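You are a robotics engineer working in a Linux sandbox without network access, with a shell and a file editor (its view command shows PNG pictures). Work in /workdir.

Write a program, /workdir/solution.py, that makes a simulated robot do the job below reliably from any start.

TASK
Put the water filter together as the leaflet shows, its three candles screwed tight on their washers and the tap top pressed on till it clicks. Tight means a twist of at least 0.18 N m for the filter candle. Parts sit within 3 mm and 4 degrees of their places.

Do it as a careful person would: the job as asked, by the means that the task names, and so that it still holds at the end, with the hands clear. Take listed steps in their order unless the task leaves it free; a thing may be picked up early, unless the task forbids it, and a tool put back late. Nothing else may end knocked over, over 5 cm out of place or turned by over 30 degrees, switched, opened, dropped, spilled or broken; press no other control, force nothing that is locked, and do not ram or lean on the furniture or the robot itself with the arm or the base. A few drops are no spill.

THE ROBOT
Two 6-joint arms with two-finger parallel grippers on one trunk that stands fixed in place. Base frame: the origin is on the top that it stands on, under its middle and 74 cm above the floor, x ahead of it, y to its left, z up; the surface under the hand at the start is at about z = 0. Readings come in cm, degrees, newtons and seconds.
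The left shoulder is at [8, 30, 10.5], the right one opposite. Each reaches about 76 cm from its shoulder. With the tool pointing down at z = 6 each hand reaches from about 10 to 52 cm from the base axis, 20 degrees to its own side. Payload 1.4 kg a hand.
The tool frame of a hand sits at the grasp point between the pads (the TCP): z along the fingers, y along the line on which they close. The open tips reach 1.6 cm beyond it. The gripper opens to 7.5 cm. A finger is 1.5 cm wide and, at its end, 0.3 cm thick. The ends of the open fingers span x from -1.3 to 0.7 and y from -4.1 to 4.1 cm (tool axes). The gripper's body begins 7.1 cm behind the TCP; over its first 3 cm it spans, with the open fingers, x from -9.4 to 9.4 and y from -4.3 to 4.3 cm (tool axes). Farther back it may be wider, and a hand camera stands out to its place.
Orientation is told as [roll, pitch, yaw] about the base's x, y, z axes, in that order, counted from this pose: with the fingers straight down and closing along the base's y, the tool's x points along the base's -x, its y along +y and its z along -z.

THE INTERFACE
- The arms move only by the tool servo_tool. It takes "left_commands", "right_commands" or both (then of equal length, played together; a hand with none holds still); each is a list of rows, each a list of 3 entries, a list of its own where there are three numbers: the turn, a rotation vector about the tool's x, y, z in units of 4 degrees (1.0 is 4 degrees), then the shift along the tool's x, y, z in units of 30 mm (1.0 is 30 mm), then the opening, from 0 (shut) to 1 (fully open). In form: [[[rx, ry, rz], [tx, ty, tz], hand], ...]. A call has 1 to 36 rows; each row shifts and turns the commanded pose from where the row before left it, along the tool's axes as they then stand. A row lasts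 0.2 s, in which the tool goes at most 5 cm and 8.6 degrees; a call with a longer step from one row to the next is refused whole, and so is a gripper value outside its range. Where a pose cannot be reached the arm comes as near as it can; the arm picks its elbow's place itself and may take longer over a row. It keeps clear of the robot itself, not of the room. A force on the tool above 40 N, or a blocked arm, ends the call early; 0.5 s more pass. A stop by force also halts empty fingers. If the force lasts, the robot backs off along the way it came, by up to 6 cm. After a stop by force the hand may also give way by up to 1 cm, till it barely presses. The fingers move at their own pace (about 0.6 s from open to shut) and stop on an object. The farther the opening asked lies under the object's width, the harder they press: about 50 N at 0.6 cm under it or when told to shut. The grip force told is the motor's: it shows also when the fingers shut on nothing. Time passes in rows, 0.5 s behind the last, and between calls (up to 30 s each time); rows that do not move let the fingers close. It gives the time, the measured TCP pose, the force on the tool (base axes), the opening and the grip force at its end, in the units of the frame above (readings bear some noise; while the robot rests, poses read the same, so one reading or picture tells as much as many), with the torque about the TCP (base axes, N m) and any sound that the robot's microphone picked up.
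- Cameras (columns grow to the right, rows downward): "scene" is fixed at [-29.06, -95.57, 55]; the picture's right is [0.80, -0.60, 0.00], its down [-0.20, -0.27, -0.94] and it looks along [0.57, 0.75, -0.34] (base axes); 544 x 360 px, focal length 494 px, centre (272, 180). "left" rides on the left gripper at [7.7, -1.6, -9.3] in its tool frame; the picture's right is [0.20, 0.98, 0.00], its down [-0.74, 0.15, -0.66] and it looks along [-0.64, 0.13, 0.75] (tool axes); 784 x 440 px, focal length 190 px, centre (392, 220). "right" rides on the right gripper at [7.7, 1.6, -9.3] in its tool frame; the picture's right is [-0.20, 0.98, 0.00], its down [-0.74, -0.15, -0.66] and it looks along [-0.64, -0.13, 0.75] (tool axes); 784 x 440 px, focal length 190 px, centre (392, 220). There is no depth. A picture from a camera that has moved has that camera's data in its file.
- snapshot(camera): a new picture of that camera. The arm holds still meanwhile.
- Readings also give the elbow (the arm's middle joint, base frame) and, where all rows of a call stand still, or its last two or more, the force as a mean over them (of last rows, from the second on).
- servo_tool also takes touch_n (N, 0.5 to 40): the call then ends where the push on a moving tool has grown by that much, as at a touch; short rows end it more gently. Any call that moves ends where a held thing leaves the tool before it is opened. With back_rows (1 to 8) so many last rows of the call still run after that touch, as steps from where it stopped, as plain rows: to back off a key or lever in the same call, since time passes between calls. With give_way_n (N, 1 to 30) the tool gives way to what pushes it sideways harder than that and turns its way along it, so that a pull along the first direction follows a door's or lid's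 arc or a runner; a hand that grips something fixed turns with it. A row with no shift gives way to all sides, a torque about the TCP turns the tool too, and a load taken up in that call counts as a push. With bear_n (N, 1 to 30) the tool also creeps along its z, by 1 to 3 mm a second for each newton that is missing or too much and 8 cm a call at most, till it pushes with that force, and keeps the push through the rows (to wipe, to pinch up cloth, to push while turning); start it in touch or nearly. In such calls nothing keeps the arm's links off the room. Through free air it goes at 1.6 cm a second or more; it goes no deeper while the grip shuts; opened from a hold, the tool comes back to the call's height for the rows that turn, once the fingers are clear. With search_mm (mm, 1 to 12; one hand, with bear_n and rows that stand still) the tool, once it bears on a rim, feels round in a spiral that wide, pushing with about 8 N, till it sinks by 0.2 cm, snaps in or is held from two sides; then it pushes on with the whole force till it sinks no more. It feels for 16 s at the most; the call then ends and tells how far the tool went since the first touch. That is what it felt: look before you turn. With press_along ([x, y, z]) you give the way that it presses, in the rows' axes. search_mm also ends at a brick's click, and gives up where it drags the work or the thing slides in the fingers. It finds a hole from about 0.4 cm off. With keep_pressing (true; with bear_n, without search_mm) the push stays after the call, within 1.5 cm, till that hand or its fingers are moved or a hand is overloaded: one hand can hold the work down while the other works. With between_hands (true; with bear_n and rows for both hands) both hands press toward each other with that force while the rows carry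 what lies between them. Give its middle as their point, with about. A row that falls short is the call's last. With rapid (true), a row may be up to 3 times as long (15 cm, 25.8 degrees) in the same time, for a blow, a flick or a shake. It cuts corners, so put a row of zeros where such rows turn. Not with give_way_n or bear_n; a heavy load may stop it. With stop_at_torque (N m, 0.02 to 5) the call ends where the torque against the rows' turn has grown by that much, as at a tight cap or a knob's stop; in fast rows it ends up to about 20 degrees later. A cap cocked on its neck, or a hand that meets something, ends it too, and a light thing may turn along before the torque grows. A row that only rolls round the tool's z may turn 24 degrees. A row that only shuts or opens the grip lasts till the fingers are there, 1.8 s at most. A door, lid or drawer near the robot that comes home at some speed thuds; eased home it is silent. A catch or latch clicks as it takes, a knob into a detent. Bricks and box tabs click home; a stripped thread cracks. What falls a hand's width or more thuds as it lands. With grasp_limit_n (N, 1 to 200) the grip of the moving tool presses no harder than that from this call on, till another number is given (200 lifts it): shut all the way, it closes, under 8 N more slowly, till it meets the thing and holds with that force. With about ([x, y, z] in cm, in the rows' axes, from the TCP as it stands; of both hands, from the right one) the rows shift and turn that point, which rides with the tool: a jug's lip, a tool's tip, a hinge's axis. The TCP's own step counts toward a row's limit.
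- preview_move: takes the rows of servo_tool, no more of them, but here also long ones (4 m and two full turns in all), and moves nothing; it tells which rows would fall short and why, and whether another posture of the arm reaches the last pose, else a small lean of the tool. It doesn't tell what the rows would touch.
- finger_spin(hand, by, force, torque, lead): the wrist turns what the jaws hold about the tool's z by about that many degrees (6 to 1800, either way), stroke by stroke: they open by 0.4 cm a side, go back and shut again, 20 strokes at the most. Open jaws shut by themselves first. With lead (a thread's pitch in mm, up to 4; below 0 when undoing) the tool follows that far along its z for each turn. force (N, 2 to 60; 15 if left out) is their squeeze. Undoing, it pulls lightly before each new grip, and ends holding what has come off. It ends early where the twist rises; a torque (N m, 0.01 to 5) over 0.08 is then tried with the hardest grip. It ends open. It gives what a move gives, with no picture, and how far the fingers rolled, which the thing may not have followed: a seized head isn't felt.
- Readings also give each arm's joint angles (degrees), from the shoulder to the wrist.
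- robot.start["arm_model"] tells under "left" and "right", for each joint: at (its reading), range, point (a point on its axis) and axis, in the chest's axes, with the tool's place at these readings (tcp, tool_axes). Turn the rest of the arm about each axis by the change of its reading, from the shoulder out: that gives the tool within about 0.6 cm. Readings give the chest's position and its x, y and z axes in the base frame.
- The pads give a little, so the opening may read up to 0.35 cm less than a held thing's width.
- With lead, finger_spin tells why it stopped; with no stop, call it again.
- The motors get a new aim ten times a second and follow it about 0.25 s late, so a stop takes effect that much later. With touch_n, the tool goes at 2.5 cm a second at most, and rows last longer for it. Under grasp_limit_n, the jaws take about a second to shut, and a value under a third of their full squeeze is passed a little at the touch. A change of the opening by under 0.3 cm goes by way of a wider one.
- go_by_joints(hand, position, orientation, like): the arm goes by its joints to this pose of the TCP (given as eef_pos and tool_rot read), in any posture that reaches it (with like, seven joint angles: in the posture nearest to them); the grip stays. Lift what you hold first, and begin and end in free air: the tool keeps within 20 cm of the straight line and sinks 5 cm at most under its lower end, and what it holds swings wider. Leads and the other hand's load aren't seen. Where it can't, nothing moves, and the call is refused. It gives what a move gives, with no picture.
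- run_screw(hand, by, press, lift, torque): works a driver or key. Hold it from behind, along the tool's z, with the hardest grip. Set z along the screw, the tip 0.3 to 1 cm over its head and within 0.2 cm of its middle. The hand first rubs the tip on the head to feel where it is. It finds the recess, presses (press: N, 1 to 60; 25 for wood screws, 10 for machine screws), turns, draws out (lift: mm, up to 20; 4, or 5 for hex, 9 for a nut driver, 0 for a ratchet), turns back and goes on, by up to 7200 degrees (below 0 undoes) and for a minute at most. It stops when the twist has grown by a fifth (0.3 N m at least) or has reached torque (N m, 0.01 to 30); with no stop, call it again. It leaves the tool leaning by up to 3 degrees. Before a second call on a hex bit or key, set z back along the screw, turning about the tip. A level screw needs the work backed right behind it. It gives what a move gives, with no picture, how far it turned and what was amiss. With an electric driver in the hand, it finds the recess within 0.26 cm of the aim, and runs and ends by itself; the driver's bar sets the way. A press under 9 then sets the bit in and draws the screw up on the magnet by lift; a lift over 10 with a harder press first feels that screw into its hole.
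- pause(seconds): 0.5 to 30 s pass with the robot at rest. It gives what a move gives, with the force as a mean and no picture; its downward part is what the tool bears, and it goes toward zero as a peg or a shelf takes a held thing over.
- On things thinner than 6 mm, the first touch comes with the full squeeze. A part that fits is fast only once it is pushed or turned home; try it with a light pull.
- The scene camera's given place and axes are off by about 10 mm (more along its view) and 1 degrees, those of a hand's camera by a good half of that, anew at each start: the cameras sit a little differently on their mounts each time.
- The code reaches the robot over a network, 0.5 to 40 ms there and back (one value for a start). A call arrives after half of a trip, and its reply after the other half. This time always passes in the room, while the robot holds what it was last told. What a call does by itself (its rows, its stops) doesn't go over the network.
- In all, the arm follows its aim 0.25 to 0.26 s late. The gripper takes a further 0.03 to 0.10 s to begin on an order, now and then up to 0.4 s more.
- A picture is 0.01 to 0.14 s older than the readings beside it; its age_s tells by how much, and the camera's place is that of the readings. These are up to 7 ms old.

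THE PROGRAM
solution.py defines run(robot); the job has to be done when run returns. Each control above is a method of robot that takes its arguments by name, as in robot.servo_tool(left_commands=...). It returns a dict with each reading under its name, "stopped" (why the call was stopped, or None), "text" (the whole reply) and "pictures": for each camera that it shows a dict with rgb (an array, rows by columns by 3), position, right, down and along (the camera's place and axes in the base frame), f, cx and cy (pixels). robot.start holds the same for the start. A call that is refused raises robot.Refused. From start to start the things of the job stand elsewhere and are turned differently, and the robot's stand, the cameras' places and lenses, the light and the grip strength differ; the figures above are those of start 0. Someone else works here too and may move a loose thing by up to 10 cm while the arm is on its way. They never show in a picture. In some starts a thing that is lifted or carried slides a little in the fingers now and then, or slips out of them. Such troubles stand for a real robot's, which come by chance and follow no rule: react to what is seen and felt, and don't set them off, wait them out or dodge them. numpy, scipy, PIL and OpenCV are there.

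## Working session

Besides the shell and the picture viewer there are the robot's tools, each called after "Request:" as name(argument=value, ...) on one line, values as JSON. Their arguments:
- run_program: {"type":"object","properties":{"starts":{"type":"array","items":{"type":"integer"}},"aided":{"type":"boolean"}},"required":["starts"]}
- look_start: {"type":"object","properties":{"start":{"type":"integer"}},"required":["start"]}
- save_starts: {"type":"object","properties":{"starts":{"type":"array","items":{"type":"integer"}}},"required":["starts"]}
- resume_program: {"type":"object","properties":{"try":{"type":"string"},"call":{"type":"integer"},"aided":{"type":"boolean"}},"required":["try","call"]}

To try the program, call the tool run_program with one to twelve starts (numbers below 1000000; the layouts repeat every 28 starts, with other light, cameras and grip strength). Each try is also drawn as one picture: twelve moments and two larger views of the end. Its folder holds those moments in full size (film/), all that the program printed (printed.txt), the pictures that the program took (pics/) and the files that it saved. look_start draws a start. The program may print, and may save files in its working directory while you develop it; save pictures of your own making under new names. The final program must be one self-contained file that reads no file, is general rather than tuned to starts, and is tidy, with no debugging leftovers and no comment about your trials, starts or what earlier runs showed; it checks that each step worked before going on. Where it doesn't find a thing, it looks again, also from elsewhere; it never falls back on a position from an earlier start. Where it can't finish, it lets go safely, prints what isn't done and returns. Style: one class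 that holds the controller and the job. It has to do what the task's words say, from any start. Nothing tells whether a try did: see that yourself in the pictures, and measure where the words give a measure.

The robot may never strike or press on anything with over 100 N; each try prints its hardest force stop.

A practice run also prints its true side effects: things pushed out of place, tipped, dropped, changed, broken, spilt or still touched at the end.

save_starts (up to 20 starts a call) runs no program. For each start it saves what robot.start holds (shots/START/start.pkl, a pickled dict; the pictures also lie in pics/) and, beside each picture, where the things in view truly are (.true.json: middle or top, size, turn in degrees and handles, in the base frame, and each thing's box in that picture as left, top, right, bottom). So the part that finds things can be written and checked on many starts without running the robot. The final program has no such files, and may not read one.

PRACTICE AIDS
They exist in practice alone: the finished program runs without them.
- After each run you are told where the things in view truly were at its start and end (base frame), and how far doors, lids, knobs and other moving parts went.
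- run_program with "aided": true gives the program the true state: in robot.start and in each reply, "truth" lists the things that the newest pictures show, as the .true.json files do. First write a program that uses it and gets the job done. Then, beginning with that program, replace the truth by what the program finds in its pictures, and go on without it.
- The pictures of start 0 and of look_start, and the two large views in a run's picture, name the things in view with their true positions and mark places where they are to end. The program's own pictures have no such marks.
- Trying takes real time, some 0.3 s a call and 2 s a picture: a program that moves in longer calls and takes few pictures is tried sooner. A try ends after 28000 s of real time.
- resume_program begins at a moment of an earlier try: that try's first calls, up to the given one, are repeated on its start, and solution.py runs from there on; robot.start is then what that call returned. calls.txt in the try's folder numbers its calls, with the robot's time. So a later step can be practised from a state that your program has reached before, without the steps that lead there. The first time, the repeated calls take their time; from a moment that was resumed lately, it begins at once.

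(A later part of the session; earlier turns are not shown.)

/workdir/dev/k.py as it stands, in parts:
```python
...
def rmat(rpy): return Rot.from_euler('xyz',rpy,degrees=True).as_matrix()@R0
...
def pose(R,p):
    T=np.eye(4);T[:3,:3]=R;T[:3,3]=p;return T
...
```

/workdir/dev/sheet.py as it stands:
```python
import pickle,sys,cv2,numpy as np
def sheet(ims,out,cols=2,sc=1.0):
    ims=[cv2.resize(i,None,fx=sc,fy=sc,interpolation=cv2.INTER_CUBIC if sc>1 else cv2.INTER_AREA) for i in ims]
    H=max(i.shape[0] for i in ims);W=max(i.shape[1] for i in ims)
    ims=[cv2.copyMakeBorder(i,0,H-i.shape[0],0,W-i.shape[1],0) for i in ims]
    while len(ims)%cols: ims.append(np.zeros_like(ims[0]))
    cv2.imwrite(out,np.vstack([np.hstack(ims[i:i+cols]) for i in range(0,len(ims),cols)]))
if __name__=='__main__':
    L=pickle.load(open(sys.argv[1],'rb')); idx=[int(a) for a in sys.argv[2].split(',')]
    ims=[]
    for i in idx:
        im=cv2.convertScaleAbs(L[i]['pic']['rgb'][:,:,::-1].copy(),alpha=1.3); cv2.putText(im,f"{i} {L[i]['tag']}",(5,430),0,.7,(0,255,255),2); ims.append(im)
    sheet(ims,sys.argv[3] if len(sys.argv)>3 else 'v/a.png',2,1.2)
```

View /workdir/v/c.png

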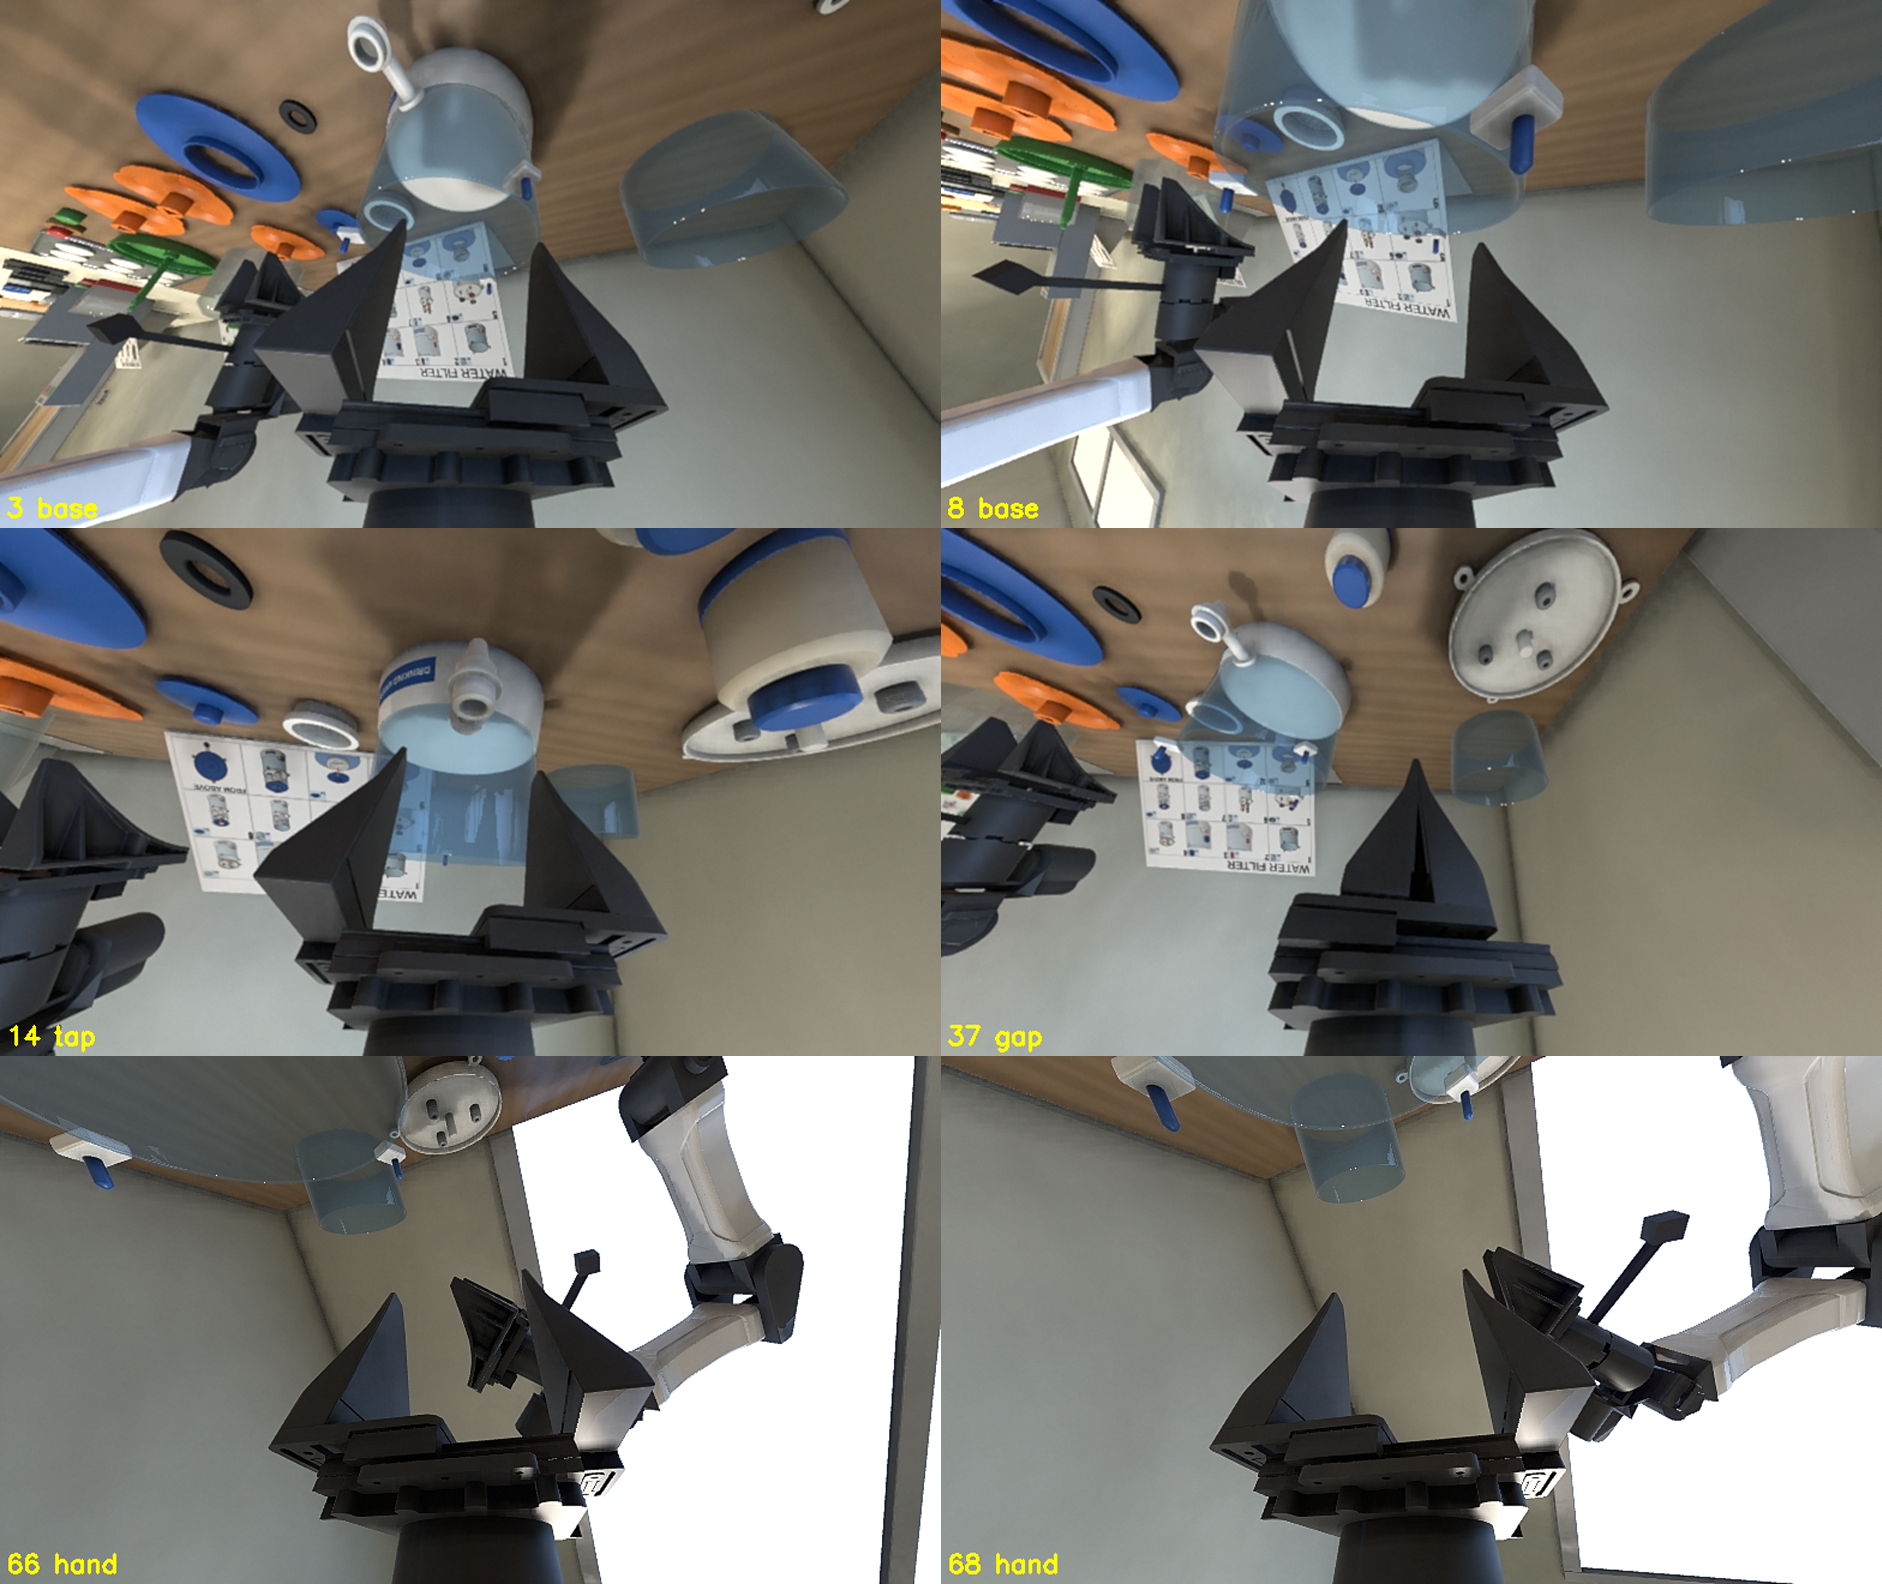

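```bash
cd /workdir; cat > dev/t1.py <<'E'
import pickle,cv2,numpy as np
from sheet import sheet
L=pickle.load(open('runs/006_start0/log.pkl','rb'))
def crop(i,x0,y0,w,h,s):
    im=L[i]['pic']['rgb'][y0:y0+h,x0:x0+w,::-1].astype('f4')/255
    im=(cv2.resize(im,None,fx=s,fy=s,interpolation=cv2.INTER_CUBIC).clip(0,1)**.55*255).astype('u1')
    for x in range((x0//20+1)*20,x0+w,20):
        for y in range((y0//20+1)*20,y0+h,20): cv2.circle(im,((x-x0)*s,(y-y0)*s),1,(0,0,255),-1)
        cv2.putText(im,str(x),((x-x0)*s-12,12),0,.4,(0,0,255),1)
    for y in range((y0//20+1)*20,y0+h,20): cv2.putText(im,str(y),(0,(y-y0)*s+4),0,.4,(0,0,255),1)
    return im
print([L[i]['read']['right_finger_gap'] for i in (62,63,64,65)])
cv2.imwrite('v/a.png',crop(66,210,160,350,280,5)); cv2.imwrite('v/b.png',crop(64,210,160,350,280,5))
E
python3 dev/t1.py
```

```text
[7.49, 5.01, 2.5, 0.01]
```

View /workdir/v/a.png

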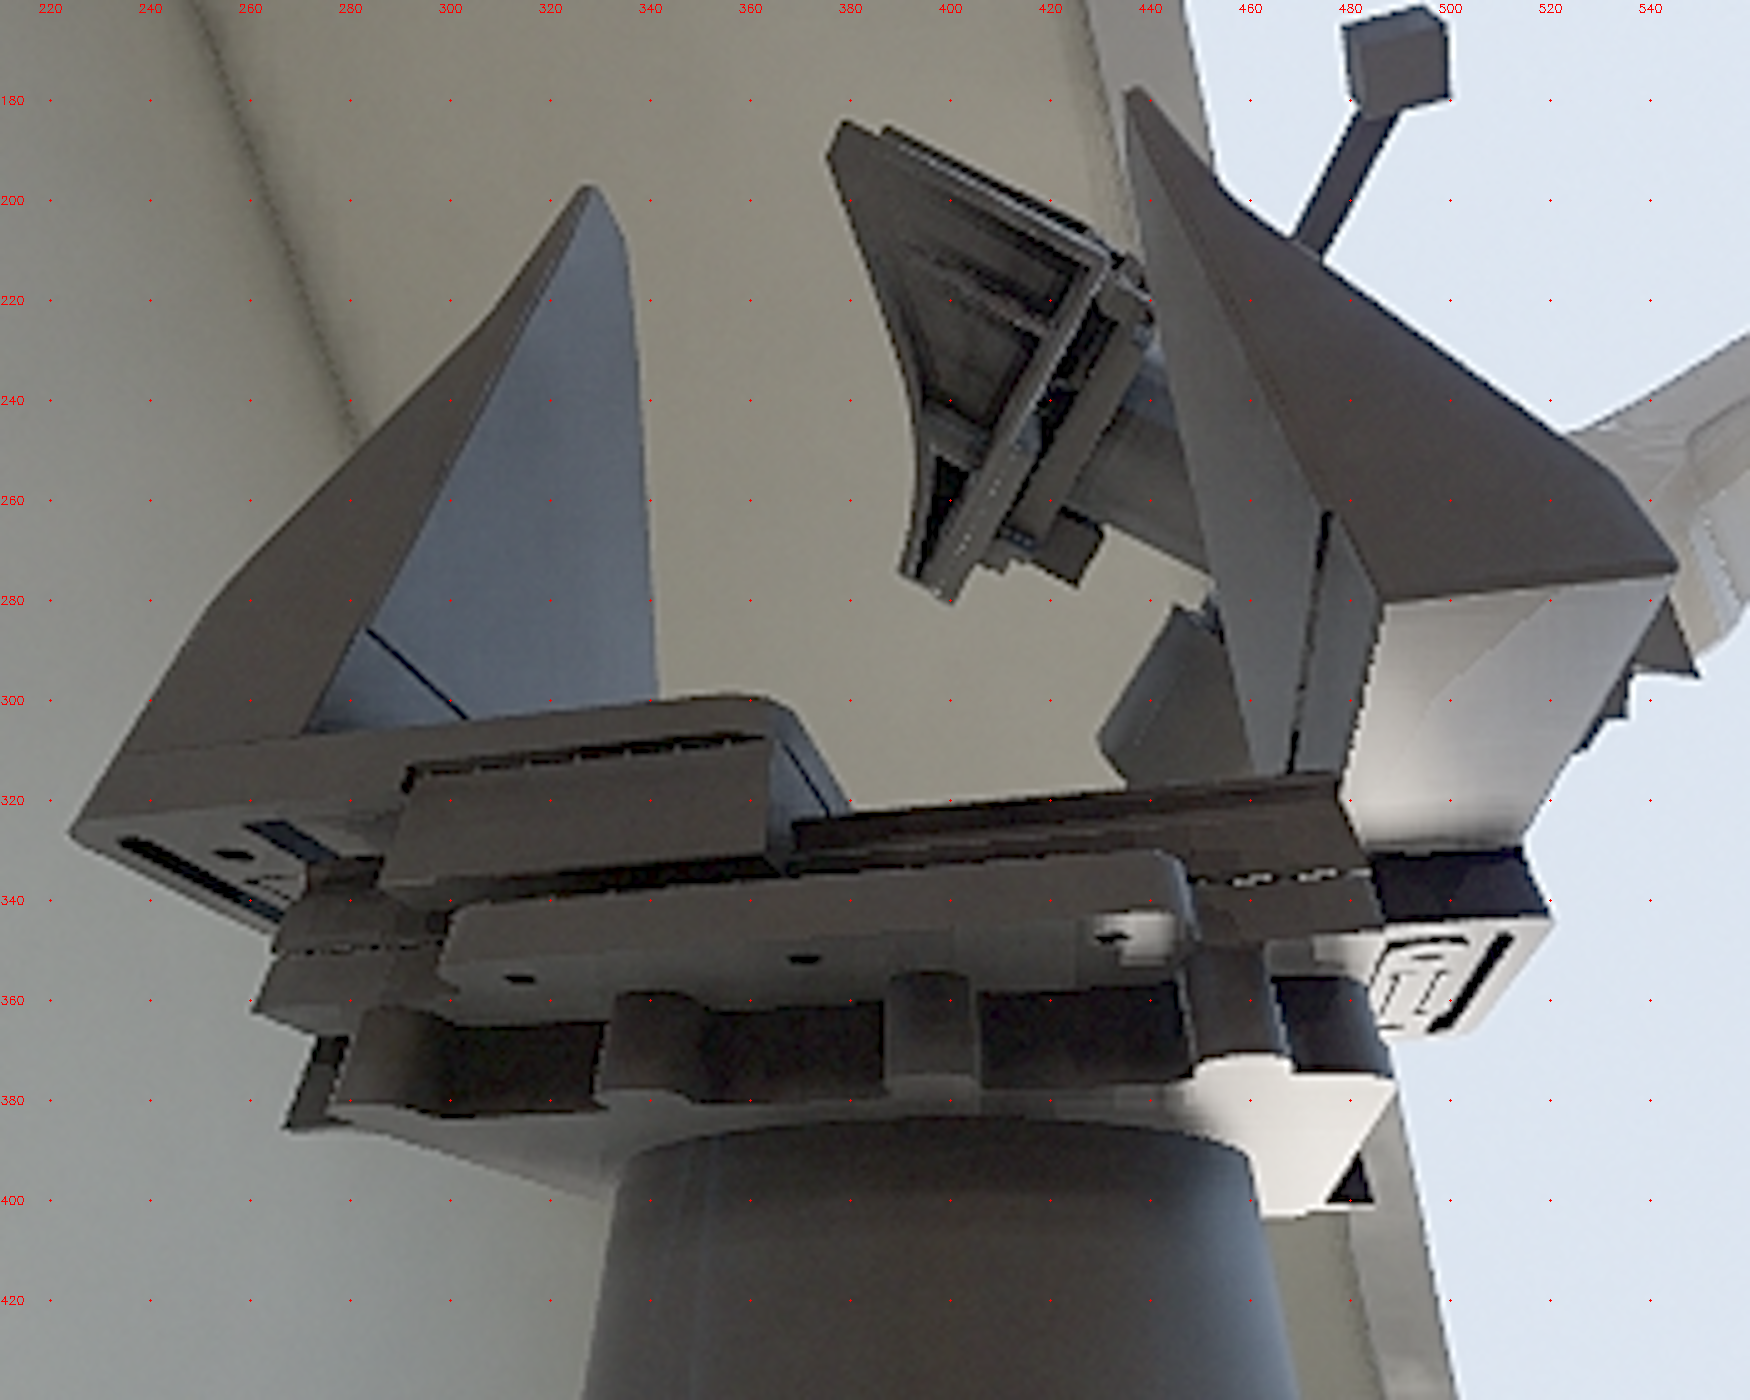

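View /workdir/v/b.png

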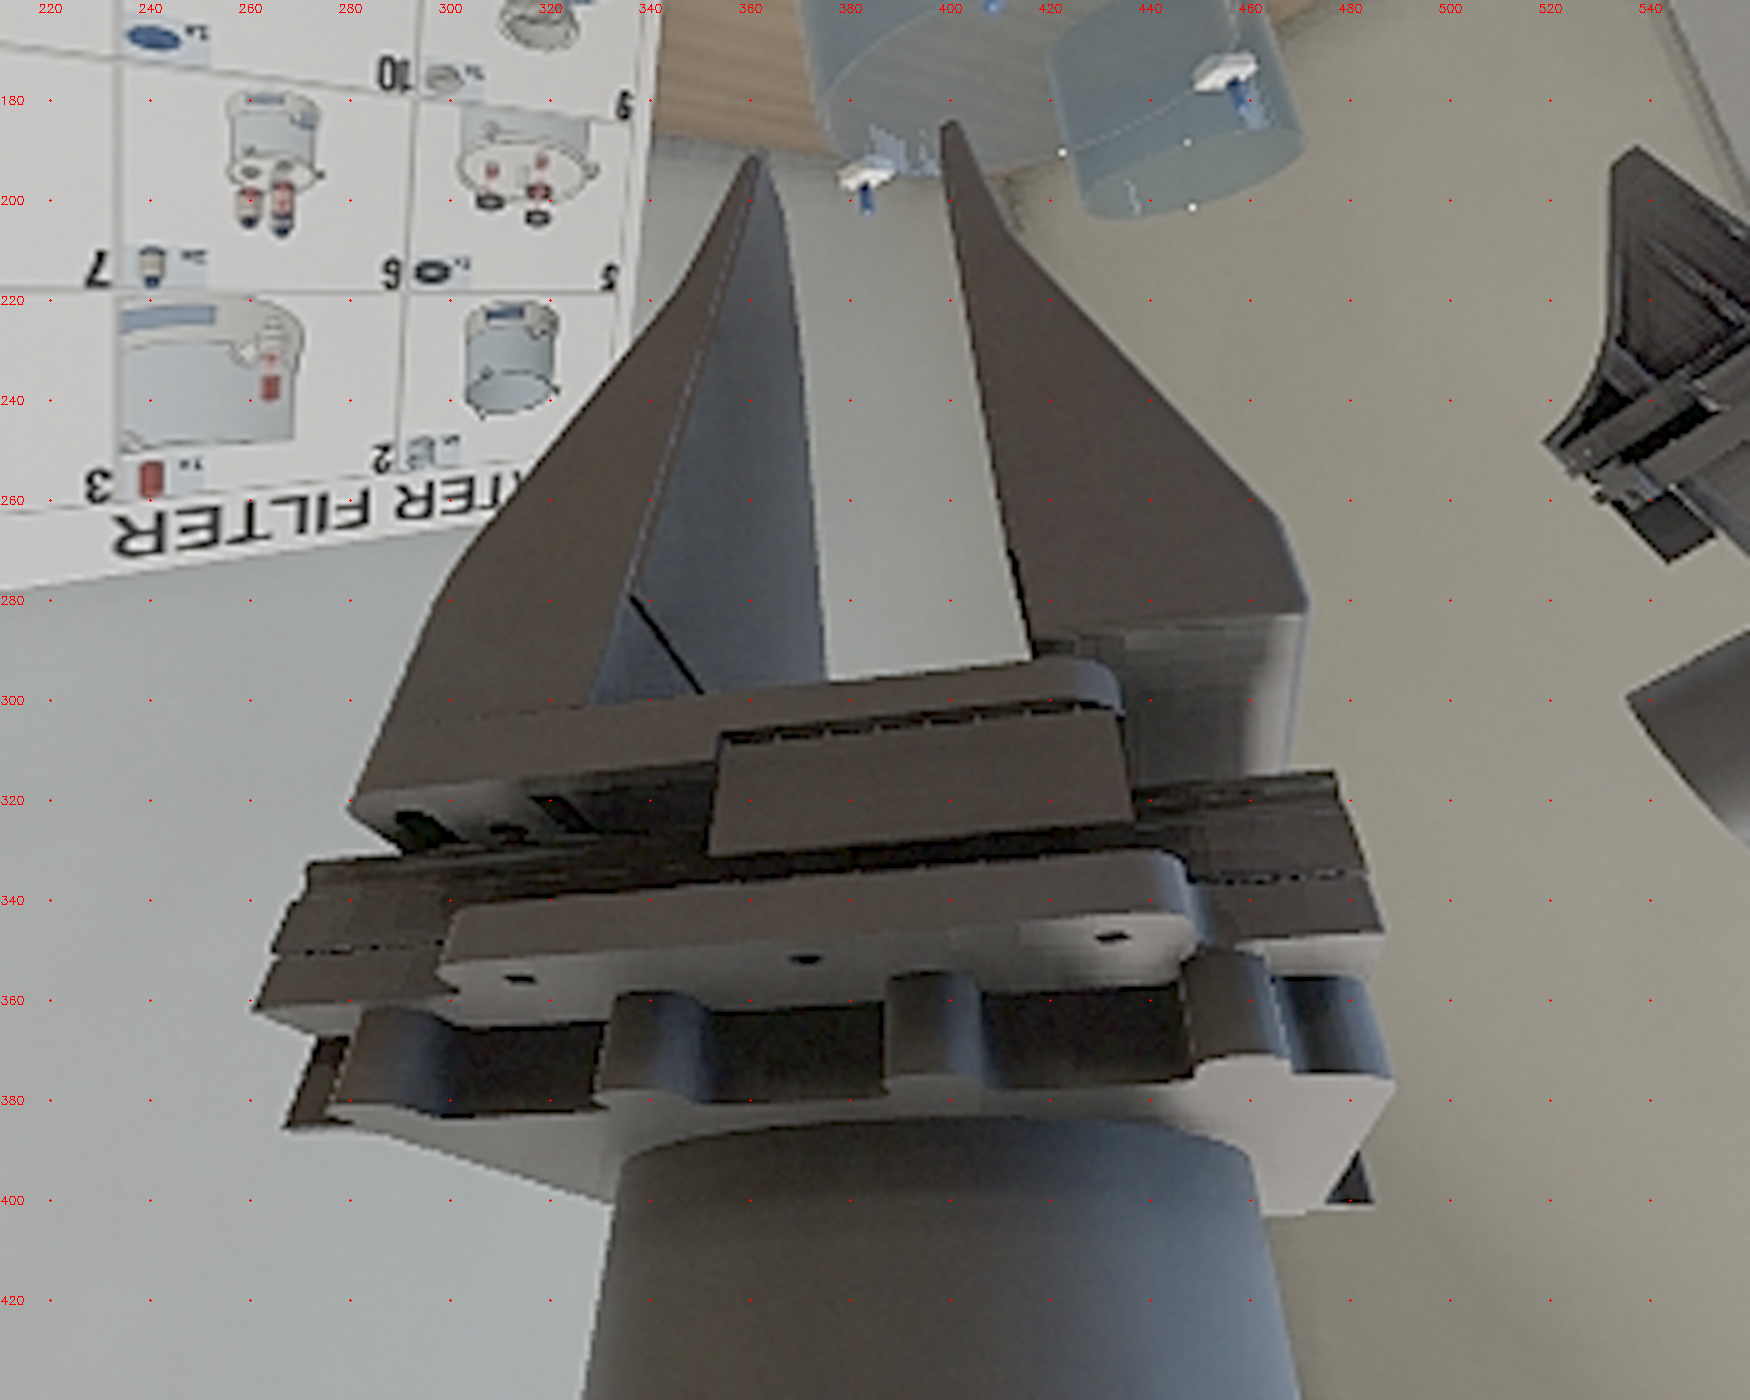

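```bash
cd /workdir; cat > dev/t2.py <<'E'
import pickle,cv2,numpy as np
from k import *
L=pickle.load(open('runs/006_start0/log.pkl','rb'))
def mount(l):
    h=l['h'];p=l['pic'];T=pose(rmat(l['read'][h+'_tool_rot']),l['read'][h+'_eef_pos'])
    return np.linalg.inv(T)@pose(np.c_[p['right'],p['down'],p['along']],p['position'])
Ms=np.array([mount(l) for l in L if l['h']=='right']);M=Ms.mean(0);print(M.round(4),Ms.std(0).round(4))
print(np.array([mount(l) for l in L if l['h']=='left']).mean(0).round(4))
def ray(u): return M[:3,:3]@[(u[0]-392)/189.5,(u[1]-220)/189.5,1]
for n,s,a,b in [('tip',-1,(328,197.2),(361,191)),('back',-1,(335,207),(367,201)),('k1',-1,(307,224),(347,216.6)),('k2',-1,(255,277),(300,275)),('base',-1,(224,326.6),(279.6,321.6)),('inner',-1,(283.6,285.4),(336,279)),('carr',-1,(290.6,314),(354,307)),('carr2',-1,(363.6,307),(433.6,300)),
  ('tip',1,(437,177.6),(400,184)),('k1',1,(455,199),(412,207.4)),('k2',1,(533,254.4),(465.6,262.4)),('corner',1,(545.6,274),(471.6,281.4))]:
    o1=M[:3,3]-[0,s*7.49/2,0];o2=M[:3,3]-[0,s*2.5/2,0]
    t=np.linalg.lstsq(np.c_[ray(a),-ray(b)],o2-o1,rcond=None)[0]
    print(n,s,(o1+t[0]*ray(a)).round(2),(o2+t[1]*ray(b)).round(2))
ims=[]
for i in (66,67,68):
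    l=L[i];p=l['pic'];T=l['other'];S=22
    u,v=np.meshgrid(np.arange(-16*S,14*S)/S,np.arange(-30*S,6*S)/S)
    for y in (-2,):
        P=np.stack([u,0*u+y,v],-1)@T[:3,:3].T+T[:3,3]-p['position']
        z=P@p['along'];im=cv2.remap(p['rgb'][:,:,::-1].copy(),(P@p['right']/z*189.5+391.5).astype('f4'),(P@p['down']/z*189.5+219.5).astype('f4'),cv2.INTER_CUBIC)
        im=((im/255)**.55*255).astype('u1')
        for a in range(-16,14,2):
            for b in range(-30,6,2): cv2.circle(im,((a+16)*S,(b+30)*S),4 if a==b==0 else 1,(0,0,255),-1)
        ims.append(im); print((np.linalg.inv(T)@[*p['position'],1]).round(1))
cv2.imwrite('v/a.png',np.hstack(ims))
E
python3 dev/t2.py
```

```text
[[-2.0300e-01 -7.3860e-01 -6.4290e-01  7.7248e+00]
 [ 9.7920e-01 -1.5340e-01 -1.3300e-01  1.6331e+00]
 [-4.0000e-04 -6.5650e-01  7.5430e-01 -9.4188e+00]
 [ 0.0000e+00  0.0000e+00  0.0000e+00  1.0000e+00]] [[0.0004 0.0004 0.0005 0.031 ]
 [0.0001 0.0003 0.0006 0.0236]
 [0.0006 0.0005 0.0004 0.0253]
 [0.     0.     0.     0.    ]]
[[ 0.2029 -0.7387 -0.6427  7.7141]
 [ 0.9792  0.1531  0.1332 -1.5881]
 [ 0.     -0.6564  0.7544 -9.3367]
 [ 0.      0.      0.      1.    ]]
tip -1 [ 1.07 -0.72  2.  ] [ 1.09 -0.72  2.01]
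back -1 [ 0.2  -0.53  1.91] [ 0.23 -0.53  1.93]
k1 -1 [ 1.39 -1.04 -1.16] [ 1.43 -1.04 -1.13]
k2 -1 [ 0.87 -3.09 -4.1 ] [ 0.77 -3.1  -4.25]
base -1 [ 1.   -2.94 -6.47] [ 1.   -2.94 -6.47]
inner -1 [ 1.1  -0.95 -4.94] [ 1.1  -0.95 -4.94]
carr -1 [ 1.33  0.17 -6.37] [ 1.34  0.17 -6.35]
carr2 -1 [ 1.25  2.99 -6.34] [ 1.25  2.99 -6.33]
tip 1 [ 1.1  -0.43  1.94] [ 1.12 -0.43  1.95]
k1 1 [ 0.9   0.16 -0.44] [ 0.84  0.17 -0.49]
k2 1 [ 1.01  1.99 -4.83] [ 1.01  1.99 -4.82]
corner 1 [ 0.98  1.97 -5.66] [ 0.99  1.97 -5.65]
[  3.8 -28.4  -2.8   1. ]
[  5.8 -27.6  -9.6   1. ]
[ -0.6 -27.1   4.9   1. ]
```

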